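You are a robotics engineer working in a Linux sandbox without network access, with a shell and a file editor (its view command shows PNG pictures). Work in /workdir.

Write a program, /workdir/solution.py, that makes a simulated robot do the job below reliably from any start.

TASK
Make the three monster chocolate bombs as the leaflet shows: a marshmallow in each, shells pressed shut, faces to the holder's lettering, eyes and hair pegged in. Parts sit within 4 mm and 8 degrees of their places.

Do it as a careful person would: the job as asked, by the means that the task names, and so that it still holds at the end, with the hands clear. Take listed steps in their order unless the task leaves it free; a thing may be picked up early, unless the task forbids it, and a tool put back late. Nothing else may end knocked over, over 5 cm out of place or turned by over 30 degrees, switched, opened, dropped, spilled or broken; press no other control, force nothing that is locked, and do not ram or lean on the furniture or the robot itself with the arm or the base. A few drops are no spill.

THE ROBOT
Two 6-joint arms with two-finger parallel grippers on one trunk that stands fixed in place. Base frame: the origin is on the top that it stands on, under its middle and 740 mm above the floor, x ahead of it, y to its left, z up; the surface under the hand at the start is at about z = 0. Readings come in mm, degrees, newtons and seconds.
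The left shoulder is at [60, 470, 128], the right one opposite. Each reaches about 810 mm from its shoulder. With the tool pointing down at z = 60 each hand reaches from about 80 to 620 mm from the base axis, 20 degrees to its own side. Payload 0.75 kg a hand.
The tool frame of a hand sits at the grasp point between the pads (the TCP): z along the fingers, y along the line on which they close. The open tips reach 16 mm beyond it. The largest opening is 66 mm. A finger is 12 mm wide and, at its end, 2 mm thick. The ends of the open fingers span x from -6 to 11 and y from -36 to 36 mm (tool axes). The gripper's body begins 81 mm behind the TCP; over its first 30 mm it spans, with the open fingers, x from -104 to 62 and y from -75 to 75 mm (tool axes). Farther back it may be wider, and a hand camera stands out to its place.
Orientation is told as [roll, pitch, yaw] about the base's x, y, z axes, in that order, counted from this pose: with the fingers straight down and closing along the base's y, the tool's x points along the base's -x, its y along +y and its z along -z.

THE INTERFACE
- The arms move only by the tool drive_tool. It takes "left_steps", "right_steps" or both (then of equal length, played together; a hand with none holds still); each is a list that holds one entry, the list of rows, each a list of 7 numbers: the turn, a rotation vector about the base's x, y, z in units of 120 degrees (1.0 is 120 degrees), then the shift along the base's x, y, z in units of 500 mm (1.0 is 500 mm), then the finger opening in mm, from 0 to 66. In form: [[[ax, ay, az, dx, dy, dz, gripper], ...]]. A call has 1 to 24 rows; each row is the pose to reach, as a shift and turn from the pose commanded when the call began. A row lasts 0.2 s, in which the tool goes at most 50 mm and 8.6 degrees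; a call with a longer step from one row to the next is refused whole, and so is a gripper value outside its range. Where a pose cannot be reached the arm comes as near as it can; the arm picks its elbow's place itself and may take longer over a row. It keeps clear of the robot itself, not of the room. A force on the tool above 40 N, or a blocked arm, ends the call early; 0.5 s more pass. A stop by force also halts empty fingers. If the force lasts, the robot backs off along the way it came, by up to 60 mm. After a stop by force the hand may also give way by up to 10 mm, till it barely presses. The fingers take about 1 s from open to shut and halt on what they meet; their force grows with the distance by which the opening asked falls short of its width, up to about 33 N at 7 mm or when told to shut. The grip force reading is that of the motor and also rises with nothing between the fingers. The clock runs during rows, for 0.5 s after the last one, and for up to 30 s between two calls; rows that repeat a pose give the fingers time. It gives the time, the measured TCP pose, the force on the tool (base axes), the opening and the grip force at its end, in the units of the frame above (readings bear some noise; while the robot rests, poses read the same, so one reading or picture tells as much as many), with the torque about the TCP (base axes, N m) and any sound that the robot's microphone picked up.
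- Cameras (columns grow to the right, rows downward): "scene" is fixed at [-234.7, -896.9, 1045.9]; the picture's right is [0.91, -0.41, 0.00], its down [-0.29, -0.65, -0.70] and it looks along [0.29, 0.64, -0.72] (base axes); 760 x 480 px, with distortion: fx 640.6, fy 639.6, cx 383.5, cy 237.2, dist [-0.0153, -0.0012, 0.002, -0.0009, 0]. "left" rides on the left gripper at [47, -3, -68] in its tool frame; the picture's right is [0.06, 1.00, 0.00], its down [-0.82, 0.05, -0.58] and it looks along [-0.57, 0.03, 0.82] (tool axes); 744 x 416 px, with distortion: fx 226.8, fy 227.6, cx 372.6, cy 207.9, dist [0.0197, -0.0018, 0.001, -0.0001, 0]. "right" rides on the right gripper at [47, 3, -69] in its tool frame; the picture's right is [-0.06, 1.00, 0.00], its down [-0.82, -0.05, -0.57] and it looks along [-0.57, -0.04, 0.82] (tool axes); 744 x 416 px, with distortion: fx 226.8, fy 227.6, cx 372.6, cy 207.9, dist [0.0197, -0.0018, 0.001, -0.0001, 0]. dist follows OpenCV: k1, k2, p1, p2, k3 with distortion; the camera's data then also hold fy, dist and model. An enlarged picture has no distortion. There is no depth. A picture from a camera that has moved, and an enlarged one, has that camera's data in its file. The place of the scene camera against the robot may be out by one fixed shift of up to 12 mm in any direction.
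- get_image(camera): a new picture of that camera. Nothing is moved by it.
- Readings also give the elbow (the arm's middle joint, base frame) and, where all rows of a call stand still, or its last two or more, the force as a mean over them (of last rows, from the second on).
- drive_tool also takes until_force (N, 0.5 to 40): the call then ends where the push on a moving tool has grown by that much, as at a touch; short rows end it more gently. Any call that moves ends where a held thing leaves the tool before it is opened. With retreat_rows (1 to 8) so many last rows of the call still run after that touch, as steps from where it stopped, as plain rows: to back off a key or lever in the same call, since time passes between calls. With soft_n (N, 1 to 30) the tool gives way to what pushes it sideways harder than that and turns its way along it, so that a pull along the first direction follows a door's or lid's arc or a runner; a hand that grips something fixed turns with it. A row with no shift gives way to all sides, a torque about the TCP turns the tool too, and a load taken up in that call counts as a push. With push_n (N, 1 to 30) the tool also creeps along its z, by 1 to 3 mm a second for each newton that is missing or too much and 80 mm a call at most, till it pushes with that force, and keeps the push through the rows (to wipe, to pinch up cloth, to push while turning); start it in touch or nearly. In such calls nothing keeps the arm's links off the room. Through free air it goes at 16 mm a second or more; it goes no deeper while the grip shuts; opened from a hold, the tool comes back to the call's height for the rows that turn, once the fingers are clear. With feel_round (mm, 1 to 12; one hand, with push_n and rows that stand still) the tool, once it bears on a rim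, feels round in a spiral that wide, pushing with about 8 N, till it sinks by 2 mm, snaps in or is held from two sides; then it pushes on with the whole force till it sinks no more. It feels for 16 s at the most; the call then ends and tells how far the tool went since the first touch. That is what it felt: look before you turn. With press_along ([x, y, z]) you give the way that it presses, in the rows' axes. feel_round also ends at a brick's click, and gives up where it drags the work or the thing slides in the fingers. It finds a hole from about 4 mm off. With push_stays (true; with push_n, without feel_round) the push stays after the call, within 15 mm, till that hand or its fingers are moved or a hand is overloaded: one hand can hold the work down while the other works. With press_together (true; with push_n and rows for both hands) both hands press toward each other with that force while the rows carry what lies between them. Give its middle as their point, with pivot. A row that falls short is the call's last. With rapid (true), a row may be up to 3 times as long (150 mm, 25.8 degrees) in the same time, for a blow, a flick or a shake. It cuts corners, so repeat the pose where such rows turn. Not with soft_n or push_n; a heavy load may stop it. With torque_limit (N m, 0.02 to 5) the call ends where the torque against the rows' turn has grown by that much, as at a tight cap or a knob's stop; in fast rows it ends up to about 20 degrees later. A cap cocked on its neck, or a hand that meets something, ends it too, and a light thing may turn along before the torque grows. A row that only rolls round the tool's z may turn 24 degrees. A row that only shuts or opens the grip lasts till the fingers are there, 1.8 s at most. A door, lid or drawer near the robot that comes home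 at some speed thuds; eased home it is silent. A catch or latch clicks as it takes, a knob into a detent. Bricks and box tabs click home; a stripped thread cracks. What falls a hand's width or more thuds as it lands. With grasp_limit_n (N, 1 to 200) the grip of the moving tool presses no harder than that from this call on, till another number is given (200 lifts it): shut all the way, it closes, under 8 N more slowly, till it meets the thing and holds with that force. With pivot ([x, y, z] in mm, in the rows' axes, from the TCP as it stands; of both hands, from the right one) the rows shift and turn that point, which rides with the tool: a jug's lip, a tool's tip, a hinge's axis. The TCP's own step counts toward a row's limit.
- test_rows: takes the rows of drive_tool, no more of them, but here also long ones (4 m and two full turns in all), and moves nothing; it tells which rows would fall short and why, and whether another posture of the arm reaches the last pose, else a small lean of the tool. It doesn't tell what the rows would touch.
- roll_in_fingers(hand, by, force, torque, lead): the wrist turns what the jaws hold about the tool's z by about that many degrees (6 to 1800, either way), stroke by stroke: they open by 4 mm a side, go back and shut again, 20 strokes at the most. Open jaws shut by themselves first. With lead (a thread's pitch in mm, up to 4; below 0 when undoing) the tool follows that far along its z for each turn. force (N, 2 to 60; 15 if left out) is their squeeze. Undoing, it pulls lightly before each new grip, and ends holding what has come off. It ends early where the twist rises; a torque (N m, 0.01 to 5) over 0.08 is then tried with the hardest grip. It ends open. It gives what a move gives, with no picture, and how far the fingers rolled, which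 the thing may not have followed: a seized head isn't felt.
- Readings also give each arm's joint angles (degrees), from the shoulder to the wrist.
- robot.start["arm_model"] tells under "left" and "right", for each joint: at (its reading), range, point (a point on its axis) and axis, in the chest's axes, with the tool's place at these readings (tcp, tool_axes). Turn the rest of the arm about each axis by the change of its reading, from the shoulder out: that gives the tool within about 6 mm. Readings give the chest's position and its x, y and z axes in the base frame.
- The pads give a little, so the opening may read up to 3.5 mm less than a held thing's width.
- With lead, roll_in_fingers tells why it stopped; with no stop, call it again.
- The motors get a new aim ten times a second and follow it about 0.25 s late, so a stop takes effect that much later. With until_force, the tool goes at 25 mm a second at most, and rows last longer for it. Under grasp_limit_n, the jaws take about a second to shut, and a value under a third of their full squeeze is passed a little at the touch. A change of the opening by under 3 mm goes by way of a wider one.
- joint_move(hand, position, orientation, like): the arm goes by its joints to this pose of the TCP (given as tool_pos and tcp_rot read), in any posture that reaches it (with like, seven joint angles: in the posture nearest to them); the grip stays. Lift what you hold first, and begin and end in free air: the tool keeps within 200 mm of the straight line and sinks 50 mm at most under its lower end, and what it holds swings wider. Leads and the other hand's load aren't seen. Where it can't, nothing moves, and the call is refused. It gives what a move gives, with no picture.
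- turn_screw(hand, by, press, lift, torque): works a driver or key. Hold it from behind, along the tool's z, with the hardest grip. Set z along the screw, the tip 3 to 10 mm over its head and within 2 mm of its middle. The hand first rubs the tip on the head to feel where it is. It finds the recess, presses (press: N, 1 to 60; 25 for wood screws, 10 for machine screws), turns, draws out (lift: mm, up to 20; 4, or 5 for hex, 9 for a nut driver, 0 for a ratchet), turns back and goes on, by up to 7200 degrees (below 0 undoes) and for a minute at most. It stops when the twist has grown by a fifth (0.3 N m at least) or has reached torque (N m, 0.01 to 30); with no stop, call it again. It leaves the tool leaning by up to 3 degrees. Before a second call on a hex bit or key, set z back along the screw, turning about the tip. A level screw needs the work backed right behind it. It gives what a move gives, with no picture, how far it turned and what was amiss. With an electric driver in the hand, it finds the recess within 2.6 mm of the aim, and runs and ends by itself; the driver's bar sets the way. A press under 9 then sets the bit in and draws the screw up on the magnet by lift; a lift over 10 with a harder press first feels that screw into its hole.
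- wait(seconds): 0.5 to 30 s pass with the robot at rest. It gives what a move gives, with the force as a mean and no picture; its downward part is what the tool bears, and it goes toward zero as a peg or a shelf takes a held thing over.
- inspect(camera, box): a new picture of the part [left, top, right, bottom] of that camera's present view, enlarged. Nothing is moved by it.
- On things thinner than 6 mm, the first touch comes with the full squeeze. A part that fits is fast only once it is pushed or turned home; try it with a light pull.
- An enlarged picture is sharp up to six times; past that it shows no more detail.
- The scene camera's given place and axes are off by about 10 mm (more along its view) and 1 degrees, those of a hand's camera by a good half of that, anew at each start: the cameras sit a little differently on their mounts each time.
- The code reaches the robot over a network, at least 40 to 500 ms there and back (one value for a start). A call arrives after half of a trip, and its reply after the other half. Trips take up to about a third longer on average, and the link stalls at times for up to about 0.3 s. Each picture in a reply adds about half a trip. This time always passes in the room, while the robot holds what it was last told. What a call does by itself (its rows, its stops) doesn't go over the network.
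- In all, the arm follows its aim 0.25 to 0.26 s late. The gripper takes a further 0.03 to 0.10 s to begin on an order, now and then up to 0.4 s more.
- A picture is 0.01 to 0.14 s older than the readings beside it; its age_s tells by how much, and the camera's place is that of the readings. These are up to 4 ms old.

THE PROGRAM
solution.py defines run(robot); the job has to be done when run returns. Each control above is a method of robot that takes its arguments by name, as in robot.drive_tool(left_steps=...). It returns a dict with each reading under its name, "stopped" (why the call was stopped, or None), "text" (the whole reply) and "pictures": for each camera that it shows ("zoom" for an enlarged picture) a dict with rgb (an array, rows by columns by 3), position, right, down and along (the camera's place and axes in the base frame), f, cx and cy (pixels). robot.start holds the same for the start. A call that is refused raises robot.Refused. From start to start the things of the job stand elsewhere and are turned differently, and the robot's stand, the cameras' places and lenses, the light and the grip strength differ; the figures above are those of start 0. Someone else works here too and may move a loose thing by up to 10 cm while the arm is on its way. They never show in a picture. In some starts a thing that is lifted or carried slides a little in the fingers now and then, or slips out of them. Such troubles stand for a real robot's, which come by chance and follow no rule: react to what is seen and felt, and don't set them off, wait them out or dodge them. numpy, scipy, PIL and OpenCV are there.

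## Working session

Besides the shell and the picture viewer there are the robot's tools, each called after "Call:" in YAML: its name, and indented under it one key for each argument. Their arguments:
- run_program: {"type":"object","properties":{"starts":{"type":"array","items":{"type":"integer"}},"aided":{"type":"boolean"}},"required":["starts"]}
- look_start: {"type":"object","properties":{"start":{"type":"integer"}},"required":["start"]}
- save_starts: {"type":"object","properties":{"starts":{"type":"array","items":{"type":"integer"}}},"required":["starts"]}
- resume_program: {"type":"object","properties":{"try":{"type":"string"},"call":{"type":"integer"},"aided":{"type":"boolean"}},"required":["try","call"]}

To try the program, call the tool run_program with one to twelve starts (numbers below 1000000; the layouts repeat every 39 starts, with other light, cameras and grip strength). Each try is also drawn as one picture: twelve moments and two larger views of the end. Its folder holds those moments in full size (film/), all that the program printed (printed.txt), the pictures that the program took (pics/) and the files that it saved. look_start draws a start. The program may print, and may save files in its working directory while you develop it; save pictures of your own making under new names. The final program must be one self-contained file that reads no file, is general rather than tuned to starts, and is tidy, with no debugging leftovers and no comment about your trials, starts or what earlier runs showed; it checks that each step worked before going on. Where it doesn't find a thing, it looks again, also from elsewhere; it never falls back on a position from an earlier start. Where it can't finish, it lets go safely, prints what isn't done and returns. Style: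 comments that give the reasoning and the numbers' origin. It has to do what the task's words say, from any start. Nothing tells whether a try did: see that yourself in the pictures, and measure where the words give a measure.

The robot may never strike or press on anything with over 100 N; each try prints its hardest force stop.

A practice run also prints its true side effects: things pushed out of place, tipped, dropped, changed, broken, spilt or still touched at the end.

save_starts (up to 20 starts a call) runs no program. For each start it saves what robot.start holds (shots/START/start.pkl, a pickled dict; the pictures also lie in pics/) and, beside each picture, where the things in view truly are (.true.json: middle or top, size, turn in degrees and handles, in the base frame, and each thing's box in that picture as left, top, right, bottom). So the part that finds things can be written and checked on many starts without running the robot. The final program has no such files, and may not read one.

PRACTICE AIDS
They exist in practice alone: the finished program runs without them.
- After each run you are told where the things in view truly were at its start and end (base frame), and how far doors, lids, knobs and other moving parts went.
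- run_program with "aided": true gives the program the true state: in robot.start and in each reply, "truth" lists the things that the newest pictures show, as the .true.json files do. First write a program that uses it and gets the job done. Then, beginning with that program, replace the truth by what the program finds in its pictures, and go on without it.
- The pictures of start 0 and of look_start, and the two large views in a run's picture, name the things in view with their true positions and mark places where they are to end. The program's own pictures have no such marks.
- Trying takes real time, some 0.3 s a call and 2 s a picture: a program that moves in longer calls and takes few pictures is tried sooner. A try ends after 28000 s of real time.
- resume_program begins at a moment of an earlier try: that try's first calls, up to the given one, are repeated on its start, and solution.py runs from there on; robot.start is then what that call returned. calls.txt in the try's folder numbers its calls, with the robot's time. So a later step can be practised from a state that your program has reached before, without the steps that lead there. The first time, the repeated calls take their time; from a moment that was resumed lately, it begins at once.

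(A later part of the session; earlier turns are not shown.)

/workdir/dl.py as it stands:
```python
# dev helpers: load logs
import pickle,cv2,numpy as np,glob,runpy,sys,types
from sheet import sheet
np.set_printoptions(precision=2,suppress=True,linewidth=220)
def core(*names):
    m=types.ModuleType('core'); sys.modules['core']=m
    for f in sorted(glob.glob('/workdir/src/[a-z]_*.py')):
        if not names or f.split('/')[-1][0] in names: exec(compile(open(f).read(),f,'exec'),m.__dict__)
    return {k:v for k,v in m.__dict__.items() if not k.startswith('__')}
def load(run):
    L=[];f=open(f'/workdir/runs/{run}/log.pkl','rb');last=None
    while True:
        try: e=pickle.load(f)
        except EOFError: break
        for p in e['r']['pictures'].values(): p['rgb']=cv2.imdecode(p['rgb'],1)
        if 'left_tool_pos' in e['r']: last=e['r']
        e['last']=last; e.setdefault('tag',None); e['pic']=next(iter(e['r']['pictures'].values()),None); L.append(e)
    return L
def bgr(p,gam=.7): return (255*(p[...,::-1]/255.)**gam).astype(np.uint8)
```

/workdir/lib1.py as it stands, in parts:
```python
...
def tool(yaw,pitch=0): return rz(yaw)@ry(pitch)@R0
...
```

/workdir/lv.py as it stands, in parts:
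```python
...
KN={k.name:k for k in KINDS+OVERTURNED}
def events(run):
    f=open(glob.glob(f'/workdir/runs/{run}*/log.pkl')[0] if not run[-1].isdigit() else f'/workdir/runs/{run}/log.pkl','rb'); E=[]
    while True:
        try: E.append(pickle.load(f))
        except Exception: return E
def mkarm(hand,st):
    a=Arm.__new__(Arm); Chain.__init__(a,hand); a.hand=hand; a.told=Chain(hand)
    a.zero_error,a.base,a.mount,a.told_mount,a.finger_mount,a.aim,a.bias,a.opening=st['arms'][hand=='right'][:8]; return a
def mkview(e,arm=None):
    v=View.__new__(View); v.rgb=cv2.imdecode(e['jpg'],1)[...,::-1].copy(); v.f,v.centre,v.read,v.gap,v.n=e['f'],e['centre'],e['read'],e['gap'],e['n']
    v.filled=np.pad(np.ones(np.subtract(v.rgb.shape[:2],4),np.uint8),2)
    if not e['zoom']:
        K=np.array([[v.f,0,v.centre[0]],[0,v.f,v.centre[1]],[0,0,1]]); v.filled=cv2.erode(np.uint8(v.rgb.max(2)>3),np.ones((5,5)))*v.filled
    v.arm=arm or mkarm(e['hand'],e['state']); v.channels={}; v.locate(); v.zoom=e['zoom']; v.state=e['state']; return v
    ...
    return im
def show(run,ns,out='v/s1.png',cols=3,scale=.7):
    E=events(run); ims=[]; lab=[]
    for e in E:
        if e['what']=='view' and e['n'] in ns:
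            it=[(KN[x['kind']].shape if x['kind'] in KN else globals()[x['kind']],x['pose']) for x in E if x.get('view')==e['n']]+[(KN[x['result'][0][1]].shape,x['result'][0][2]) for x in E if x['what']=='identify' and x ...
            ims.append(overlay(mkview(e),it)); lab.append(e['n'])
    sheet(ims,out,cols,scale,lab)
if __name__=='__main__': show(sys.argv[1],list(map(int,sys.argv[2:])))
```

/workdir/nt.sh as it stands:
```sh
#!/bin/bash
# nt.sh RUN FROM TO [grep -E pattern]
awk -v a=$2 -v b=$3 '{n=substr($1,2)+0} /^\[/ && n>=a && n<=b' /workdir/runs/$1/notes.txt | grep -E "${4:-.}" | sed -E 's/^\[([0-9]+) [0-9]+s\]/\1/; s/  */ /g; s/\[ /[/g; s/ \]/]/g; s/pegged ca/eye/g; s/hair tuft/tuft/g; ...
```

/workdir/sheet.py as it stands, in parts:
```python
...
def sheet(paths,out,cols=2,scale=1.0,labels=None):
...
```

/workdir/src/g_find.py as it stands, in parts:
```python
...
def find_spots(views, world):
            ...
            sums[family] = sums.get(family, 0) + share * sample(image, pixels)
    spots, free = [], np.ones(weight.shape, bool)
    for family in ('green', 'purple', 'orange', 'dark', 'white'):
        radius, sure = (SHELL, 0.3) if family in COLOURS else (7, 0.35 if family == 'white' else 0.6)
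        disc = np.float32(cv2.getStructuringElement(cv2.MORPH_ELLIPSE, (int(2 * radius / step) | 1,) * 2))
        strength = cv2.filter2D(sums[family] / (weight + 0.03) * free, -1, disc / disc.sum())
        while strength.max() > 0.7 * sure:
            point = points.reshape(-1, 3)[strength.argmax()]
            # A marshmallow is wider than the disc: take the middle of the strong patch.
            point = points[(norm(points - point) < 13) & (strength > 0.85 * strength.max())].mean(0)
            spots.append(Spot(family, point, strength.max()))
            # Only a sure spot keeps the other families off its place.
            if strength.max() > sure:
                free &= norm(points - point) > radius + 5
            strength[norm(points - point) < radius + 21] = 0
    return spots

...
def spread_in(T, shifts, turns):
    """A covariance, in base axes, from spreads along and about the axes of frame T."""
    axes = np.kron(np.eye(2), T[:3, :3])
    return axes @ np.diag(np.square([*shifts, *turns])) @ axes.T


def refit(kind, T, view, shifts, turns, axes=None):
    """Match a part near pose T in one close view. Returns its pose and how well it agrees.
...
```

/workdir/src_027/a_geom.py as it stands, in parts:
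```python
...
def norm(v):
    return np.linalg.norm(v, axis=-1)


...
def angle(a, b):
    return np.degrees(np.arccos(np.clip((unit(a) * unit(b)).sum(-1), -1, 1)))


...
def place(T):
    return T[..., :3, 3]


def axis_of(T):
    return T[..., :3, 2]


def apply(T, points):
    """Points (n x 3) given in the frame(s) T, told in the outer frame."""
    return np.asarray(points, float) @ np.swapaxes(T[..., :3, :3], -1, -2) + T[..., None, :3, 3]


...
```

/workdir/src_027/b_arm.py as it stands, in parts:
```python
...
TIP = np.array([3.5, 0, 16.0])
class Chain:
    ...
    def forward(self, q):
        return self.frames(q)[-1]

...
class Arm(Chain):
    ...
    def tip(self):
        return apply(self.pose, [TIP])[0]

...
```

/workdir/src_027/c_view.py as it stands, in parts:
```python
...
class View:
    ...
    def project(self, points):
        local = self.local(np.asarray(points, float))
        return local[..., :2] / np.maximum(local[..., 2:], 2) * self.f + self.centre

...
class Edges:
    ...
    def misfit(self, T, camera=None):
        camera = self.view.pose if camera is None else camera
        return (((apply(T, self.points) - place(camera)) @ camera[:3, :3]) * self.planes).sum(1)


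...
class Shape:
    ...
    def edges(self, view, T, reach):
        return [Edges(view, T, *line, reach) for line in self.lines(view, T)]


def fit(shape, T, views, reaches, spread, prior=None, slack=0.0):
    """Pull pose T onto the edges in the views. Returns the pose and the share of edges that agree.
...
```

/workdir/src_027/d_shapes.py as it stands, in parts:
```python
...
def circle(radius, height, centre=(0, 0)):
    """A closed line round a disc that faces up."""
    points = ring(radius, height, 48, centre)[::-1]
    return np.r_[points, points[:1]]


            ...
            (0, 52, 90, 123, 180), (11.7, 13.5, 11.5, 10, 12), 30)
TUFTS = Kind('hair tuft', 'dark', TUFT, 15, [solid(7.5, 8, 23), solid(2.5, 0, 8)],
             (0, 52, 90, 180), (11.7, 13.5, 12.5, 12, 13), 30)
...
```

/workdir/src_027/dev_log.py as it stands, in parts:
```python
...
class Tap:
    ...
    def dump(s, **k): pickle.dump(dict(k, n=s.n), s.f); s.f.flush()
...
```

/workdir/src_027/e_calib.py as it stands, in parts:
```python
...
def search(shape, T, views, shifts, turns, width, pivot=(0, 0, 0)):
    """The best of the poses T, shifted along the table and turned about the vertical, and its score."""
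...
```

```bash
cd /workdir; W=200 ./nt.sh 028_start11 800 1022 "DO|base|grip|follow" | head -60;  W=230 ./nt.sh 028_start11 1000 1022 truth | tail -2
```

```text
801 DO recheck
803 base pF 0.87 ok moved [-0.7 -0.3 -0.3 0.1 -0.7 0.1] [386.3 82.9 49.1] tilt 0.7@-169 yaw -19
805 base pF 0.79 ok moved [0.2 -0 0.1 0.1 -1 -0] [386.5 82.8 49.5] tilt 1.0@-175 yaw -19
809 grip 53.3
812 DO recheck
814 base pF 0.86 ok moved [-0.7 -0.6 -0.6 0.1 -0.7 0.2] [385.9 82.6 48.8] tilt 0.7@-174 yaw -19
816 base pF 0.78 ok moved [0.2 -0.2 -0.3 0 -0.8 -0] [386.1 82.4 49.1] tilt 0.8@-179 yaw -19
820 grip 53.1
823 DO recheck
825 base pF 0.86 ok moved [-1 -0.3 -0.6 0.1 -0.7 -0] [385.9 83.9 48.8] tilt 0.7@-170 yaw -19
827 base pF 0.81 ok moved [0.3 -0.2 -0.2 -0.1 -1.1 -0] [386.2 83.6 49.2] tilt 1.1@174 yaw -19
831 grip 53.1
834 DO recheck
836 base pF 0.85 ok moved [-0.7 -0.8 -0.4 0.1 -0.8 0.1] [386.3 83.1 49] tilt 0.8@-173 yaw -19
838 base pF 0.8 ok moved [-0.1 -0.1 -0.2 -0.1 -1.1 -0.1] [386.2 83 49.2] tilt 1.1@172 yaw -19
845 grip 53.0
848 DO straighten
848 DO recheck
851 base gF 0.89 ok moved [-0.2 0.5 -1.2 0.1 -1 0.2] [332.6 -77.4 48.8] tilt 1.0@-174 yaw -19
851 DO straighten
851 DO recheck
854 base oF 0.83 ok moved [-1.9 -2.4 -1.2 0.4 -0.4 -5.4] [358.2 1.9 49.1] tilt 0.5@-134 yaw -24
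856 base oF 0.8 ok moved [-0 0 -0.7 0.6 0.2 0.1] [358.2 1.9 49.6] tilt 0.7@-70 yaw -24
860 grip 54.2
863 DO recheck
865 base oF 0.86 ok moved [-0.1 -0.1 -0.7 0.4 -1 0.1] [360.4 2.8 49.6] tilt 1.1@-156 yaw -19
865 DO straighten
865 DO recheck
867 base pF 0.85 ok moved [-1.2 -0.6 -0.6 0.1 -0.8 0.5] [385.5 83.7 48.8] tilt 0.8@-172 yaw -19
869 base pF 0.78 ok moved [0.2 -0.2 0.1 0.2 -0.6 0.1] [385.7 83.4 49.5] tilt 0.6@-164 yaw -19
873 grip 53.1
876 DO recheck
878 base pF 0.87 ok moved [-0.7 -1 -0.3 0.1 -0.8 1.5] [385.8 83.8 49.1] tilt 0.8@-175 yaw -18
880 base pF 0.79 ok moved [0.2 -0.3 -0.5 -0.1 -1 -0] [386 83.5 48.9] tilt 1.0@173 yaw -18
884 grip 53.2
887 DO recheck
889 base pF 0.84 ok moved [-2.5 -0.7 -0.2 0.1 -0.8 2.5] [385.3 83.8 49.2] tilt 0.8@-171 yaw -17
891 base pF 0.76 ok moved [0.3 -0.1 0.4 0.3 -0.7 -0] [385.5 83.8 49.8] tilt 0.8@-159 yaw -17
895 grip 53.0
898 DO recheck
900 base pF 0.85 ok moved [-0.9 0.1 -0.5 0.1 -0.8 -0.1] [385.8 84.3 48.9] tilt 0.8@-171 yaw -19
902 base pF 0.77 ok moved [0.1 -0.4 0.1 0.3 -0.8 -0] [385.9 83.8 49.5] tilt 0.8@-162 yaw -19
906 grip 53.5
909 DO recheck
911 base pF 0.85 ok moved [-1 -0.1 -0.7 0.1 -0.7 0.5] [385.5 84.1 48.7] tilt 0.7@-173 yaw -19
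913 base pF 0.76 ok moved [0.3 -0.2 0.4 0.4 -0.8 -0.1] [385.8 83.9 49.8] tilt 0.9@-154 yaw -19
917 grip 53.1
920 DO straighten
920 DO recheck
923 base gF 0.89 ok moved [-0.5 0.1 -1 0.2 -0.8 0.2] [332.1 -77.3 49] tilt 0.8@-165 yaw -19
923 DO straighten
923 DO recheck
925 base oF 0.87 ok moved [-0.9 -0.6 -1.8 -0.2 0.3 0.3] [359.5 2.3 48.5] tilt 0.4@31 yaw -19
927 base oF 0.86 ok moved [0.3 0.1 -2.1 -0.4 -1 -0.2] [359.9 2.4 48.3] tilt 1.1@159 yaw -19
935 grip 54.1
938 DO recheck
941 base oF 0.85 ok moved [-0.1 -1.9 -0.4 0.4 -1 -2.1] [359.9 2.7 49.9] tilt 1.0@-160 yaw -21
943 base oF 0.78 ok moved [-0.2 -0 -0.7 0.4 -0.6 0.1] [359.7 2.6 49.6] tilt 0.7@-150 yaw -21
947 grip 53.4
950 DO recheck
1011 truth eye[391 91 78] t0 y0; eye[384 73 78] t0 y-124; tuft[371 88 81] t0 y-151; pB[383 84 38] t0 y27; mm[384 85 45] t0 y45;
1013 truth eye[391 91 78] t0 y0; eye[384 73 78] t0 y-124; tuft[371 88 81] t0 y-151; pB[383 84 38] t0 y27; mm[384 85 45] t0 y45;
```

```bash
cd /workdir; cat > t58.py <<'E'
from lv import *
run,a,b=sys.argv[1],int(sys.argv[2]),int(sys.argv[3])
E=events(run); st=[e for e in E if e['what']=='plan' and e['n']<=a][-1]['state']
arms={h:mkarm(h,st) for h in ('left','right')}
for e in E:
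    if a<=e['n']<=b and e['what']=='drive':
        arm=arms[e['hand']]; tip=lambda q: apply(arm.forward(q+arm.zero_error),[TIP])[0]
        print(e['n'],e['hand'][0],'tip',tip(e['read']).round(1),'goal',tip(e['goal']).round(1),'aim',tip(e['aim']+e['sag']-e['bias']).round(1),'dq',(e['read']-e['goal']).round(2),'bias',e['bias'].round(2),'F',e['force'].round(), 'q',e['read'].round())
E
python3 t58.py 028_start11 205 212; echo; python3 t58.py 028_start10 216 226;  W=230 ./nt.sh 028_start10 216 240 | grep -v "^[0-9]* spots" | head -20
```

```text
205 r tip [326.9  12.8  70.6] goal [330.   13.9  72. ] aim [329.1  10.5  64.1] dq [ 0.15 -0.32  0.83  0.21 -0.18 -0.04] bias [-0.14  0.27 -0.87  0.13  0.54 -0.08] F [-4. -6.  0.] q [ 63.  42.  52.  -4.  88. -96.]
207 r tip [362.2   6.   62.8] goal [360.6   4.1  59.4] aim [361.9   3.4  54.8] dq [-0.04 -0.16 -0.33 -0.03 -0.24 -0.1 ] bias [-0.14  0.39 -0.62  0.13  0.73  0.  ] F [2. 2. 2.] q [ 59.  44.  50.  -3.  86. -96.]
208 r tip [360.9   5.   52. ] goal [360.6   4.1  51.4] aim [360.9   2.5  44.7] dq [ 0.02  0.03 -0.17 -0.01 -0.07  0.2 ] bias [-0.14  0.37 -0.5   0.14  0.78  0.  ] F [1. 0. 2.] q [ 59.  45.  51.  -3.  85. -96.]
209 r tip [360.4   3.8  46. ] goal [360.6   4.1  46.9] aim [360.8   1.3  39.1] dq [-0.02 -0.15  0.46  0.05 -0.38  0.  ] bias [-0.14  0.48 -0.84  0.14  1.07  0.  ] F [2. 5. 4.] q [ 59.  45.  52.  -3.  84. -96.]
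211 r tip [358.1  -1.   70.9] goal [358.7   0.9  75.2] aim [360.2   0.   79. ] dq [-0.03  0.42  0.04 -0.05  0.37 -0.05] bias [-0.14  0.17 -0.87  0.14  0.79  0.04] F [ 0. -1. -3.] q [ 59.  44.  48.  -3.  90. -97.]

217 r tip [ 363.7 -216.    53.6] goal [ 363.7 -215.1   55.3] aim [ 365.8 -214.6   59.3] dq [-0.04  0.28 -0.04 -0.14  0.11 -0.01] bias [-0.11 -0.32  0.17  0.2   0.02 -0.18] F [ 1.  2. -2.] q [38. 24. 89.  3. 80. 19.]
218 r tip [320.3  31.6  71.2] goal [321.8  34.2  72.1] aim [318.2  31.6  64.1] dq [-0.28 -0.35  0.88  0.76 -0.08 -0.82] bias [ 0.09 -0.06 -0.5  -0.17  0.08  0.26] F [-4. -5. -0.] q [ 58.  39.  59.  12.  72. 123.]
220 r tip [307.1  61.1  62.7] goal [309.4  59.4  59.9] aim [306.9  59.2  54.7] dq [ 0.33 -0.45  0.33 -0.11 -0.4   0.12] bias [ 0.09  0.28 -0.75 -0.17  0.38  0.17] F [-1. -1.  1.] q [ 61.  45.  51.  11.  75. 125.]
221 r tip [309.9  60.6  53.7] goal [309.4  59.4  51.9] aim [310.4  57.9  45.7] dq [-0.01  0.05 -0.39  0.04  0.09 -0.2 ] bias [ 0.09  0.24 -0.46 -0.2   0.31  0.17] F [-2. -2.  1.] q [ 61.  45.  51.  10.  74. 125.]
222 r tip [310.1  60.1  46.7] goal [309.4  59.4  47.4] aim [310.2  57.6  39.5] dq [-0.01  0.01  0.13 -0.03 -0.41 -0.1 ] bias [ 0.09  0.24 -0.55 -0.2   0.62  0.17] F [2. 3. 4.] q [ 61.  45.  53.  10.  72. 125.]
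224 r tip [309.3  58.7  74.4] goal [309.5  60.   78.6] aim [311.3  59.7  82.8] dq [ 0.01  0.47 -0.16 -0.15  0.39  0.01] bias [ 0.09 -0.11 -0.44 -0.2   0.32  0.17] F [ 0.  1. -2.] q [ 61.  45.  48.  10.  78. 126.]
226 r tip [309.1  58.1 106.6] goal [309.3  58.7 106.4] aim [310.9  58.  103.8] dq [-0.02 -0.28  0.47  0.04 -0.24 -0.08] bias [ 0.09  0.06 -0.79 -0.23  0.5   0.23] F [-5. -7. -2.] q [ 61.  45.  42.   9.  84. 127.]
216 grip 20.9
219 truth oB[312 59 38] t0 y-19; mm[324 31 70] t1 y-8;
219 hold mm 0.93 ok gap 20.9 moved [-0.2 -0.5 -0.3 0.8 0.1 0.3] [320.6 31.1 60.1] tilt 1.2@-53 yaw -85
219 base oB 0.89 ok moved [-0.4 -0.6 1 0.1 0 0] [309.5 58.4 27.3] tilt 0.1@-55 yaw -109
222 descend 3 miss [-0.7 -0.7 0.7] rot 1 F [2 3 4]
225 truth oB[312 59 38] t0 y-19; mm[314 60 45] t0 y-6;
225 follow mm 0.48 BAD moved [1.9 -0.3 -1.9 -1.4 -0.5 0] [311.4 58.1 34.4] tilt 1.5@110 yaw -109
225 TROUBLE the mm did not stay as it was put
228 truth oB[312 59 38] t0 y-19; mm[314 60 45] t0 y-6;
228 id white [309 58 45] 1 mm/0:0.99 mm/81:0.73 eye/123:0.40
228 -> mm [310.6 59.4 46.1] tilt 0.1@-27 yaw -1
228 PLAN mm [437 -166 22] tilt 0 cost 0.3 right lean 15 to goal [389.3 29.4 35.3] tilt 0.0@0 yaw -110 0.2s
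230 truth mm[441 -166 22] t0 y70; tuft[423 -128 24] t0 y-76;
230 follow mm 0.91 ok moved [0.3 -1.1 0.4 -0.2 -0.1 0] [436.9 -167.5 12.6] tilt 0.2@128 yaw -3
233 descend 3 miss [-0.6 0.1 -0.3] rot 0.6 F [0 1 2]
234 grip 21.2
237 truth mm[392 2 70] t0 y68; pB[392 31 38] t0 y98;
237 hold mm 1 ok gap 21.2 moved [-0.3 0.3 -0.5 0.8 -0.5 0] [389.1 0.5 60.4] tilt 0.9@-128 yaw -5
237 base pB 0.97 ok moved [-0.5 -0.2 0.5 0 0.1 0] [388.8 29.2 26.8] tilt 0.1@-7 yaw -110
240 descend 3 miss [-0.3 -0.3 -0.6] rot 0.2 F [-3 -2 1]
```

```bash
cd /workdir; cat t44.py; for r in 022 023 024 026 027 028; do for d in runs/${r}_*; do W=150 ./nt.sh $(basename $d) 0 9999 "hold.*(first|BAD)" | sed "s/^/$(basename $d) /"; done; done | head -60
```

```text
import re,glob,numpy as np
for d in sorted(glob.glob('runs/02[23]_*')+glob.glob('runs/019_*')+glob.glob('runs/016_*')):
    try: L=open(d+'/notes.txt').read().split('\n')
    except: continue
    g=None; out=[]
    for l in L:
        m=re.search(r'\]\s+grip ([\d.]+)',l)
        if m: g=float(m.group(1))
        m=re.search(r'hold (.{3,12}?) [\d.]+ (ok|BAD) gap ([\d.]+).*moved \[(.*?)\]',l)
        if m and g is not None:
            mv=np.array(m.group(4).split(),float); nm=m.group(1); nm=('F' if ' fa' in nm else 'B' if ' bo' in nm else nm[0])
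            out.append(f"{nm}{g:.1f}{float(m.group(3))-g:+.1f}/z{mv[2]:+.1f}/r{np.linalg.norm(mv[3:]):.0f}".replace('+0.0/z','/z')); g=None
        if 'held thing' in l and 'STOPPED' in l: out.append(f'LOST{g}'); g=None
    print(d[5:],' '.join(out))
022_start2 160 hold oB 0.69 ok gap 53.7 first 0.69 moved [-1.3 -0.2 -0.2 0.8 -1.2 0.5] [289.1 -18.9 60.4] tilt 1.4@-157 yaw -38
022_start3 158 hold oB 0.63 ok gap 53.6 first 0.63 moved [0.2 0.8 -0.3 2 0.5 -0.3] [323.5 36.1 54.1] tilt 2.4@-73 yaw 175
022_start3 280 hold oF 0.82 ok gap 52.6 first 0.66 moved [1.2 -0.1 -0.5 -0.2 1.2 0.4] [280 3.9 80.4] tilt 1.4@49 yaw 176
022_start3 302 hold pF 0.62 ok gap 53.1 first 0.62 moved [0.4 0.4 0.2 -0.6 -0 0.5] [308.6 -65.2 83.1] tilt 1.1@123 yaw 175
023_start13 164 hold oB 0.73 ok gap 54 first 0.73 moved [1 0 -1.5 0.2 -0.5 -0.1] [222.3 11.6 59.2] tilt 1.0@169 yaw -176
023_start36 165 hold oB 0.73 ok gap 54 first 0.73 moved [-1.7 1.1 0.8 1.1 1.5 -0.2] [382.5 -49.3 57.7] tilt 2.1@-27 yaw 107
023_start36 918 hold pF 0.62 ok gap 54.2 first 0.62 moved [0.1 1 -0.2 0.8 0.7 0.2] [361.9 35.7 84.1] tilt 0.9@-78 yaw 10
026_start1 238 hold gF 0.5 BAD gap 52 first 0.46 moved [-0.7 -1.4 -8 10.7 -2.5 2.4] [227.7 -26.7 76] tilt 10.9@-105 yaw -69
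026_start12 154 hold oB 0.59 ok gap 53.3 first 0.59 moved [0.2 -1.8 -1.4 -1.7 -3.4 0.1] [311.4 -31 58.8] tilt 4.0@152 yaw 167
026_start14 166 hold oB 0.66 ok gap 53.8 first 0.66 moved [-0 1.5 -0.5 1.7 1.1 -0.2] [298.8 55 59] tilt 1.2@-57 yaw -4
026_start16 140 hold gB 0.69 ok gap 53.8 first 0.69 moved [-0.3 0.1 -0.5 0.9 -0.1 -0.5] [241.9 66.5 61.1] tilt 1.6@-99 yaw 40
026_start16 158 hold oB 0.58 ok gap 54.2 first 0.58 moved [-0.5 -0.5 -0.5 -0.3 0.2 -0.5] [338.4 23.1 57.8] tilt 0.2@41 yaw -6
026_start16 173 hold pB 0.68 ok gap 54.3 first 0.68 moved [-0.1 -0.4 0.4 -0.2 0.9 0.2] [302.5 -21.9 60.6] tilt 1.1@58 yaw 66
026_start16 190 hold mm 0.91 ok gap 20.9 first 0.70 moved [0.5 -5.9 -1.3 -18.9 -3.1 0.5] [296.2 56.8 60.6] tilt 18.8@100 yaw -25
026_start16 210 hold mm 0.83 ok gap 21.1 first 0.53 moved [-0.4 -2.4 -1 -12.7 1.2 -0.1] [289 56.6 64.8] tilt 12.6@85 yaw 177
026_start16 339 hold pF 0.56 ok gap 52.7 first 0.56 moved [-0.3 -1.9 1.4 -0.7 0.4 -2] [308.1 -36.2 84.5] tilt 0.9@65 yaw 178
026_start5 151 hold gB 0.69 ok gap 53 first 0.69 moved [-0.3 0.1 -0.1 -0.5 0.4 -0.2] [331.2 110.1 58.6] tilt 0.6@52 yaw -165
026_start5 168 hold oB 0.66 ok gap 53.7 first 0.66 moved [-0.7 -0.4 -1.4 0.5 1.1 -0.4] [245.6 -4.4 57.3] tilt 0.8@-32 yaw -151
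026_start5 248 hold gF 0.58 ok gap 53.9 first 0.58 moved [-0 -0.2 0.1 0.4 -0.6 1] [257.4 115.1 82.6] tilt 0.8@175 yaw -179
026_start5 507 hold tuft 0.79 ok gap 13.7 first 0.49 moved [4.6 -0.2 0.6 -0.2 -18.6 -0.7] [330.4 6.5 110.2] tilt 16.8@-173 yaw -108
026_start7 145 hold gB 0.7 ok gap 54.2 first 0.70 moved [-0.9 -2.2 -0.6 0 1.2 -0.8] [113.8 57.4 57.3] tilt 1.2@-19 yaw -120
026_start7 161 hold oB 0.58 ok gap 53.7 first 0.58 moved [-2.2 -0.7 -0.2 1.3 1.5 0.1] [180.7 91.8 55.1] tilt 2.5@-48 yaw -5
026_start7 279 hold oF 0.65 ok gap 52.9 first 0.65 moved [0.8 -0.2 -0.3 -0.1 -1 0.4] [238.4 72 84.6] tilt 1.8@170 yaw -84
026_start7 308 hold pF 0.62 ok gap 53.4 first 0.62 moved [0.7 -0.3 -0.5 0.8 -0.1 -0.2] [319.7 75.4 79.4] tilt 1.1@-104 yaw -85
027_start18 158 hold oB 0.62 ok gap 54 first 0.62 moved [0.5 0.1 0.7 -0.5 -2.2 0.3] [345.1 18.9 69.3] tilt 3.1@169 yaw -175
027_start18 545 hold tuft 0.43 ok gap 13.3 first 0.37 moved [-0 1.2 -1.3 3.4 -0 -0.2] [172.2 -53 46.5] tilt 86.5@90 yaw 106
027_start31 158 hold oB 0.66 ok gap 53.7 first 0.66 moved [0.1 -1.7 -1 -0.9 0.5 -0.7] [273.9 -32.3 58.6] tilt 1.3@64 yaw -160
027_start31 492 hold tuft 0.66 ok gap 13.5 first 0.56 moved [0.7 -1.1 0.9 8.8 0.5 -0.2] [425.9 309.9 48.1] tilt 82.2@89 yaw 177
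027_start36 166 hold oB 0.69 ok gap 53.5 first 0.69 moved [-0.3 -1 -0.6 -1.1 1 0] [378.5 -52.7 55.6] tilt 1.5@51 yaw 55
027_start36 186 hold pB 0.6 ok gap 53.7 first 0.60 moved [-1.1 -0.2 -1.5 0.2 0.5 0.1] [290.7 83.2 55.2] tilt 0.7@-13 yaw -138
027_start6 161 hold oB 0.72 ok gap 54.1 first 0.72 moved [0 0.1 -0.1 0.5 -0.6 -0.7] [333.7 -6.1 59.7] tilt 0.9@-145 yaw 5
027_start7 145 hold gB 0.7 ok gap 53.9 first 0.70 moved [-1.5 -1.8 -0.6 0.1 1 -0.3] [127.6 82.9 56.5] tilt 0.5@-1 yaw -112
027_start7 160 hold oB 0.58 ok gap 53.8 first 0.57 moved [-4.4 -0.8 -0.9 0.3 3.8 -0.5] [176.9 100.7 54] tilt 3.5@-10 yaw -151
027_start7 180 hold oB 0.66 ok gap 54 first 0.66 moved [-0.2 0.4 -0.7 0.2 0 -1] [263.3 121.1 54.1] tilt 0.3@-73 yaw 105
027_start7 292 hold oF 0.6 ok gap 52.8 first 0.60 moved [0.3 0.2 0.5 -1.7 -0.3 0.5] [233.7 69.3 83.2] tilt 2.0@106 yaw -85
027_start7 322 hold pF 0.61 ok gap 53.3 first 0.61 moved [0.7 -0.2 -0.4 0.5 -0.2 -0.4] [320.4 77.4 78.6] tilt 1.1@-142 yaw -85
028_start0 168 hold oB 0.65 ok gap 54 first 0.65 moved [0.3 -0.1 -0.4 0 0.4 -0.5] [275.7 30 56.7] tilt 0.6@17 yaw -137
028_start10 173 hold oB 0.72 ok gap 53.6 first 0.72 moved [0.3 -0.5 -0.6 -0.6 0.3 -0.2] [346.8 34 57.6] tilt 0.9@66 yaw -95
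028_start10 188 hold pB 0.67 ok gap 53.6 first 0.67 moved [0.1 -0.3 -1.2 -1.1 -0.6 -0.7] [362.4 -1.8 61] tilt 2.1@116 yaw -61
028_start10 253 hold gF 0.65 ok gap 52.4 first 0.65 moved [0 -0.1 -0.4 0.7 -0.4 1.4] [231.7 55.3 83.1] tilt 1.2@-154 yaw -108
028_start10 496 hold tuft 0.57 ok gap 13.5 first 0.57 moved [0.6 1.4 -0.1 -1.1 0.2 0.1] [238.8 102.5 106.9] tilt 6.4@63 yaw -53
028_start11 388 hold oF 0.63 ok gap 52.9 first 0.63 moved [-0.5 0.7 -0.7 1.7 0.1 0.8] [372.2 -37 78.1] tilt 1.8@-92 yaw -18
028_start15 533 hold tuft 0.77 ok gap 13.5 first 0.25 moved [2.7 0.3 1.1 0.4 -20.1 0.1] [325.4 9.1 109.4] tilt 20.4@179 yaw 86
028_start15 546 hold tuft 0.65 ok gap 13.5 first 0.46 moved [-1 0.4 -3.5 -0.9 -1.3 -0.1] [323.7 2 100.1] tilt 0.7@113 yaw 72
028_start4 230 hold oB 0.72 ok gap 53.1 first 0.72 moved [1.2 -0.5 -0.4 0.5 -1.3 -0.4] [241.8 101.4 52.3] tilt 1.5@-141 yaw -147
028_start6 407 hold eye 0.55 BAD gap 14.5 first 0.55 moved [-0.3 -0.7 0.7 -0.2 2.8 -0.1] [298.1 15.2 109] tilt 3.2@-10 yaw 120
028_start7 149 hold gB 0.67 ok gap 53.5 first 0.67 moved [0.9 -1.4 -1 0 -0.4 -0.3] [136.1 51.1 54.7] tilt 0.6@-124 yaw -119
028_start7 164 hold oB 0.68 ok gap 54.1 first 0.68 moved [0.6 0.4 -0.7 -0.3 -0.2 -1.1] [263.8 92.6 53.2] tilt 0.2@-137 yaw -144
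028_start7 297 hold oF 0.62 ok gap 53.1 first 0.62 moved [0.5 0.3 0.1 -0.6 -0.7 0.6] [234 71.9 86] tilt 1.2@151 yaw -84
028_start7 323 hold pF 0.62 ok gap 53 first 0.62 moved [0.8 -0.5 -0.4 0.4 -0.3 -0.9] [320.7 77.6 77.4] tilt 0.8@-147 yaw -86
028_start7 683 hold tuft 0.57 ok gap 13.6 first 0.57 moved [-0.2 1.3 -1.1 -2.7 -1 -0.1] [308.9 184.9 101.8] tilt 4.1@109 yaw -91
028_start8 147 hold gB 0.73 ok gap 53.7 first 0.73 moved [0.1 0.9 -0.3 0.4 0.2 -0.4] [151.3 -69.2 56.7] tilt 0.7@-54 yaw 0
```

```bash
cd /workdir; W=230 ./nt.sh 026_start5 500 530 "truth|hold|bear|cover" ; W=200 ./nt.sh 026_start16 185 212 "truth|hold|PLAN"; W=200 ./nt.sh 028_start6 398 420 "truth|hold|PLAN|grip|descend"; cat > t59.py <<'E'
from lv import *
ims=[];lab=[]
for run,n in (('028_start15',533),('026_start5',507),('028_start15',508),('028_start6',407),('027_start31',492),('028_start10',496)):
    E=events(run); e=[e for e in E if e['what']=='view' and e['n']==n][0]; h=[x for x in E if x['what']=='hold' and x['view']==n][0]
    v=mkview(e); k=KN[h['kind']]
    c=v.project(apply(h['prior'],[k.middle]))[0]; r=int(17*v.f/norm(place(h['prior'])-place(v.pose)))
    s=300/(2*r)
    def crop(T):
        im=cv2.resize(cv2.getRectSubPix(bgr(v.rgb,.5),(2*r,2*r),tuple(map(float,c))),(300,300),interpolation=cv2.INTER_CUBIC)
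        if T is not None:
          for ed in k.shape.edges(v,T,.8):
            for p,w,wo in zip(v.project(apply(T,ed.points)),ed.weights/np.maximum(ed.worth,1e-3)*(abs(ed.misfit(T))<.3),ed.worth): cv2.circle(im,tuple(((p-c)*s+150).astype(int)),1+int(wo>.5),(0,255,0) if w>.5 else (0,0,255),-1)
        return im
    ims.append(np.vstack([crop(h['prior']),crop(h['pose'])])); lab.append(f'{n} {angle(place(v.pose)-place(h["prior"]),axis_of(h["prior"])):.0f}')
sheet(ims,'v/s1.png',6,.9,lab)
E
python3 t59.py
```

```text
500 truth tuft[406 -275 24] t0 y43;
507 truth tuft[328 3 121] t4 y-60; oB[290 7 38] t0 y-77; eye[288 16 78] t0 y-50; mm[289 7 45] t0 y120; eye[285 -2 78] t0 y93;
507 hold tuft 0.79 ok gap 13.7 first 0.49 moved [4.6 -0.2 0.6 -0.2 -18.6 -0.7] [330.4 6.5 110.2] tilt 16.8@-173 yaw -108
509 truth tuft[335 -3 115] t20 y-76; oB[290 7 38] t0 y-77; eye[288 16 78] t0 y-50; mm[289 7 45] t0 y120; eye[285 -2 78] t0 y93;
509 hold tuft 0.71 ok gap 13.7 moved [-0 0 -0.4 -0.2 0.1 -0.2] [333.5 -0.4 102.9] tilt 1.4@-17 yaw -123
517 bear 6 miss [-0.7 -1.4 -7.9] gap 13.7 0>1.6/1 0>4.0/1 3>4.0/5 6>3.9/6 9>3.8/11 0>0.3/1 
520 truth tuft[336 -6 116] t20 y-77; oB[290 7 38] t0 y-77; eye[287 17 78] t0 y-50; mm[289 7 45] t0 y120; eye[285 -2 78] t0 y93;
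520 hold tuft 0.73 ok gap 13.7 moved [0 0 0.1 -0.1 0.1 -0.1] [334.2 -2.5 103.8] tilt 1.4@-10 yaw -124
528 bear 6 miss [-1.6 -0.6 -8.2] gap 13.7 0>2.8/2 3>3.9/5 6>4.0/3 9>3.9/9 0>0.3/3 
190 truth gB[291 94 38] t0 y-18; mm[295 62 71] t1 y109;
190 hold mm 0.91 ok gap 20.9 first 0.70 moved [0.5 -5.9 -1.3 -18.9 -3.1 0.5] [296.2 56.8 60.6] tilt 18.8@100 yaw -25
192 truth gB[291 94 38] t0 y-18; mm[296 55 73] t19 y108;
192 hold mm 0.92 ok gap 20.9 moved [-0.2 0.5 -0.3 2 0.6 0.2] [296.6 54.4 61.3] tilt 2.2@-75 yaw -28
200 truth gB[291 94 38] t0 y-18; mm[291 99 45] t0 y106;
200 PLAN mm [292 101 47] tilt 0 cost 0.4 left lean 15 to goal [291.7 95 36.4] tilt 0.1@-88 yaw -180 1.9s
203 truth gB[291 94 38] t0 y-18; mm[291 99 45] t0 y106;
210 truth gB[291 94 38] t0 y-18; mm[289 60 75] t3 y104;
210 hold mm 0.83 ok gap 21.1 first 0.53 moved [-0.4 -2.4 -1 -12.7 1.2 -0.1] [289 56.6 64.8] tilt 12.6@85 yaw 177
212 truth gB[291 94 38] t0 y-18; mm[281 51 76] t15 y96;
212 hold mm 0.94 ok gap 21.1 moved [-0.1 -0.3 0.1 -0.7 0.5 0.1] [281.3 49.8 65.5] tilt 1.1@82 yaw 169
399 truth eye[416 -208 21] t0 y-68;
402 descend 3 miss [-0.5 -0.7 0.1] rot 0.1 F [-1 -1 2]
403 grip 14.5
407 truth eye[297 16 118] t14 y49; oB[292 9 38] t0 y45; mm[291 10 45] t0 y40;
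407 hold eye 0.55 BAD gap 14.5 first 0.55 moved [-0.3 -0.7 0.7 -0.2 2.8 -0.1] [298.1 15.2 109] tilt 3.2@-10 yaw 120
408 grip 14.5
414 descend 3 miss [0.5 0.1 0.2] rot 0.1 F [1 1 3]
418 truth eye[414 -209 18] t52 y-63;
420 truth eye[414 -209 18] t52 y-63;
420 PLAN eye [380 -269 21] tilt 0 cost 0 right lean 0 to goal [288.7 -1.8 69.8] tilt 0.9@-44 yaw 179 4.0s
```

View /workdir/v/s1.png

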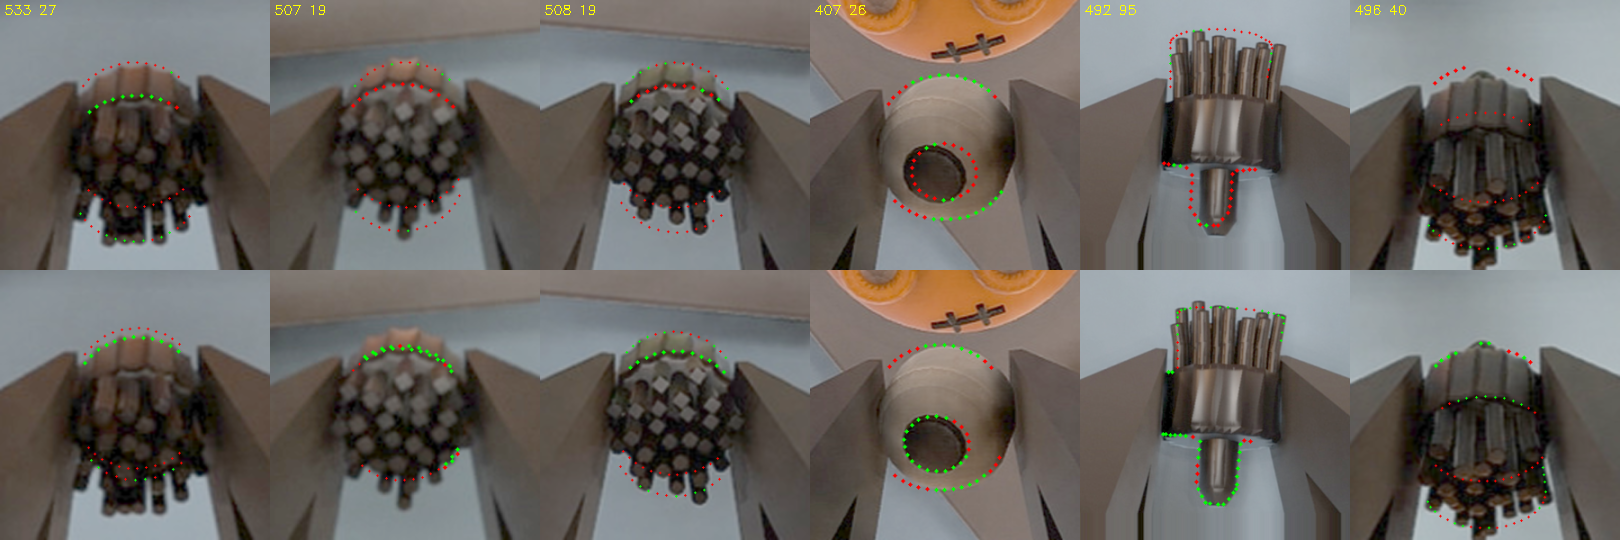

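```bash
cd /workdir; cat > t60.py <<'E'
# collect the hold views with truth
from lv import *
import os
B=[]
for d in sorted(glob.glob('runs/02[2346789]_*')):
    run=os.path.basename(d)
    try: E=events(run)
    except Exception: continue
    V={e['n']:e for e in E if e['what']=='view'}
    for h in E:
        if h['what']!='hold': continue
        e=V[h['view']]
        if not e['truth']: continue
        b=[x for x in E if x['what']=='base' and x['view']==h['view']]
        B.append(dict(run=run,e=e,h=h,b=b[0] if b else None))
pickle.dump(B,open('holds.pkl','wb')); print(len(B))
E
python3 t60.py; cat > t61.py <<'E'
from lv import *
B=pickle.load(open('holds.pkl','rb'))
NAME={'eye':'eye','hair tuft':'tuft','marshmallow':'marsh'}
def m_now(kind,T,v): return refit(kind,T,v,[2,.4,2],[1.5,4,2],v.tool)
def m_plain(kind,T,v,p=4,s=2): return fit(kind.shape,T,[v],(2,1.5,1,.7),spread_in(v.tool,[s,.4,s],[1.5,p,2]),prior=T)
def m_mid(kind,T,v,p=2,s=1.5,reaches=(2,1.5,1,.7)):
    return fit(kind.shape,T,[v],reaches,spread_in(v.tool,[s,.4,s],[1.5,p,2]),prior=T)
M=dict(prior=lambda k,T,v:(T,1),now=m_now,plain=m_plain,p2=m_mid,p1=lambda k,T,v:m_mid(k,T,v,1,1.2),short=lambda k,T,v:m_mid(k,T,v,2,1.5,(1.5,1,.7)))
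def cases(kn):
  for c in B:
    if c['h']['kind']!=kn or c['b'] is None: continue
    k=KN[kn]; tr=c['e']['truth']; T=c['h']['prior']; mid=apply(T,[k.middle])[0]
    held=[t for t in tr if NAME[kn] in t['name'] and norm(np.subtract(t['centre'],mid))<14]
    base=[t for t in tr if 'shell' in t['name'] and norm((np.subtract(t['centre'],place(c['b']['pose'])))[:2])<14]
    if not held or not base or angle(axis_of(T),Z)>9 or c['b']['score']<.55: continue
    yield c,k,T,np.subtract(held[0]['centre'],base[0]['centre'])[:2],min(held[0].get('tilt') or 0,180-(held[0].get('tilt') or 0)),held[0]['centre'][2]
if __name__=='__main__':
 for kn in NAME:
  R={m:[] for m in M}
  for c,k,T,rel,tilt,z in cases(kn):
    v=mkview(c['e']); zb=24+2.3+(23 if k.pegged else 0)
    for m,f in M.items():
        P,a=f(k,T,v); foot=apply(P,[k.middle*(0 if k.pegged else 1)])[0]; d=v.tool[:2,:2].T@((foot-place(c['b']['pose']))[:2]-rel)
        R[m].append([*d,angle(axis_of(P),Z)%180-tilt,a,tilt,apply(P,[k.middle])[0,2]-c['b']['pose'][2,3]-(z-zb)])
  for m,r in R.items():
    r=np.array(r); g=r[r[:,4]<=2.5]
    print(kn[:6],m.ljust(6),len(g),'xy mean',g[:,:2].mean(0),'sd',g[:,:2].std(0),'max',abs(g[:,:2]).max(0),'z %.1f %.1f'%(g[:,5].mean(),g[:,5].std()),'tilt err %.1f max %.1f'%(r[:,2].std(),abs(r[:,2]).max()),'agree',np.percentile(r[:,3],[0,2,10,50]))
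  print('   true tilts',np.percentile(r[:,4],[50,80,95,100]))
E
python3 t61.py
```

```text
609
eye prior  133 xy mean [-0.03 -0.17] sd [0.83 0.71] max [2.21 1.8 ] z -0.3 0.9 tilt err 1.1 max 3.8 agree [1. 1. 1. 1.]
eye now    133 xy mean [ 0.22 -0.08] sd [0.55 0.59] max [2.42 1.47] z -1.1 0.9 tilt err 1.7 max 5.1 agree [0.76 0.8  0.86 0.93]
eye plain  133 xy mean [ 0.23 -0.08] sd [0.56 0.6 ] max [2.44 1.46] z -1.1 1.0 tilt err 1.7 max 5.7 agree [0.25 0.78 0.86 0.93]
eye p2     133 xy mean [ 0.13 -0.09] sd [0.51 0.6 ] max [1.4  1.47] z -1.0 0.9 tilt err 1.5 max 3.8 agree [0.27 0.81 0.85 0.93]
eye p1     133 xy mean [ 0.   -0.08] sd [0.5  0.59] max [1.35 1.47] z -0.8 0.9 tilt err 1.3 max 3.7 agree [0.28 0.77 0.83 0.91]
eye short  133 xy mean [ 0.11 -0.09] sd [0.51 0.6 ] max [1.38 1.47] z -1.0 0.9 tilt err 1.5 max 3.8 agree [0.2  0.38 0.84 0.93]
   true tilts [2. 3. 4. 5.]
hair t prior  75 xy mean [ 0.   -0.13] sd [0.89 0.72] max [2.45 3.02] z 0.3 1.0 tilt err 4.0 max 19.1 agree [1. 1. 1. 1.]
hair t now    75 xy mean [-0.52 -0.1 ] sd [1.   0.69] max [2.95 2.76] z -0.1 1.0 tilt err 4.3 max 19.1 agree [0.28 0.56 0.66 0.72]
hair t plain  75 xy mean [-0.44 -0.09] sd [1.08 0.66] max [3.   2.76] z -0.1 1.0 tilt err 4.3 max 19.1 agree [0.3  0.41 0.65 0.72]
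hair t p2     75 xy mean [-0.24 -0.09] sd [0.98 0.66] max [2.82 2.77] z -0.0 1.0 tilt err 4.1 max 19.1 agree [0.29 0.41 0.63 0.7 ]
hair t p1     75 xy mean [-0.13 -0.09] sd [0.93 0.66] max [2.75 2.77] z 0.0 0.9 tilt err 4.0 max 19.1 agree [0.28 0.4  0.56 0.69]
hair t short  75 xy mean [-0.23 -0.1 ] sd [1.   0.68] max [2.9  3.11] z 0.0 1.0 tilt err 4.1 max 19.2 agree [0.23 0.36 0.62 0.7 ]
   true tilts [ 2.   4.2  7.  20. ]
marshm prior  89 xy mean [ 0.13 -0.21] sd [0.82 0.55] max [2.77 1.68] z 0.1 0.8 tilt err 2.5 max 18.9 agree [1. 1. 1. 1.]
marshm now    89 xy mean [ 0.36 -0.03] sd [0.46 0.46] max [1.56 1.46] z 0.0 0.8 tilt err 2.5 max 16.9 agree [0.54 0.75 0.84 0.95]
marshm plain  89 xy mean [ 0.35 -0.  ] sd [0.44 0.46] max [1.19 1.06] z -0.0 0.7 tilt err 2.5 max 16.9 agree [0.42 0.71 0.82 0.94]
marshm p2     89 xy mean [ 0.35 -0.02] sd [0.39 0.44] max [1.11 1.06] z 0.0 0.7 tilt err 2.5 max 17.7 agree [0.53 0.67 0.84 0.95]
marshm p1     89 xy mean [ 0.35 -0.01] sd [0.39 0.44] max [1.1  1.07] z 0.0 0.8 tilt err 2.4 max 18.2 agree [0.45 0.65 0.82 0.95]
marshm short  89 xy mean [ 0.31 -0.02] sd [0.55 0.47] max [2.41 1.17] z 0.1 0.7 tilt err 2.4 max 17.7 agree [0.34 0.48 0.82 0.95]
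   true tilts [ 1.    1.    2.35 19.  ]
```

```bash
cd /workdir; cat > t62.py <<'E'
import re,glob,numpy as np,sys
first=[];seqs=[]
for d in sorted(glob.glob('runs/'+(sys.argv[1] if len(sys.argv)>1 else '02[2346789]')+'_*')):
    kind=None; seq=[]
    for l in open(d+'/notes.txt'):
        m=re.search(r'PLAN (\w+)',l)
        if m or 'END' in l:
            if seq and kind in('eye','hair'):
                first.append((kind,seq[0][1],len(seq)))
                if len(seq)>1: print(d[5:],seq[0][0],kind,[s[1] for s in seq])
            kind=m and m.group(1); seq=[]
        m=re.search(r'\[(\d+) .*bear 6.0 miss \[(.*?)\]',l)
        if m: seq.append((m.group(1),-float(m.group(2).split()[2])))
for k in('eye','hair'):
    a=np.array([f[1] for f in first if f[0]==k and f[2]==1]); print(k,len(a),sum(f[0]==k and f[2]>1 for f in first),np.percentile(a,[0,5,25,50,75,95,100]))
E
python3 t62.py
```

```text
022_start2 531 hair [8.2, 8.8, 0.9]
022_start38 657 hair [7.4, 0.2]
023_start13 680 hair [2.6, -0.8]
023_start38 577 hair [7.5, 7.3, 0.2]
026_start1 362 eye [6.8, 6.4, 6.5, -1.1]
026_start1 422 eye [6.8, -1.3]
026_start1 555 hair [7.7, -0.5]
026_start1 603 hair [7.8, 7.8, 10.3, 1.7]
026_start12 529 hair [7.3, -1.1]
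026_start5 517 hair [7.9, 8.2, 5.5, 2.5]
026_start7 455 eye [6.9, 6.4, 6.4, -0.9]
027_start36 353 eye [6.1, -2.1]
027_start36 390 eye [6.2, 6.2, -1.6]
027_start36 514 eye [5.3, -3.8]
027_start36 593 hair [7.1, -1.1]
028_start10 506 hair [7.0, 6.8, 6.6]
028_start10 588 hair [6.2, 5.4, 5.5, 4.6, 4.3, 4.8]
028_start10 727 hair [6.4, 6.9, 5.6, -1.4]
028_start11 578 eye [4.5, 4.9, -4.3]
028_start4 589 hair [7.8, 7.8, 8.4, 1.4]
028_start6 511 eye [7.1, -1.4]
028_start7 426 eye [6.8, 7.2, 7.2, -0.4]
028_start7 480 eye [6.8, 5.9, 6.0, -0.9]
028_start7 580 hair [7.1, 8.1, 7.9, 0.6]
eye 141 10 [-4.4 -2.2 -1.4 -0.9 -0.5  0.2  0.8]
hair 56 14 [-10.2    -2.1    -1.1    -0.35    0.55    1.975   3.5  ]
```

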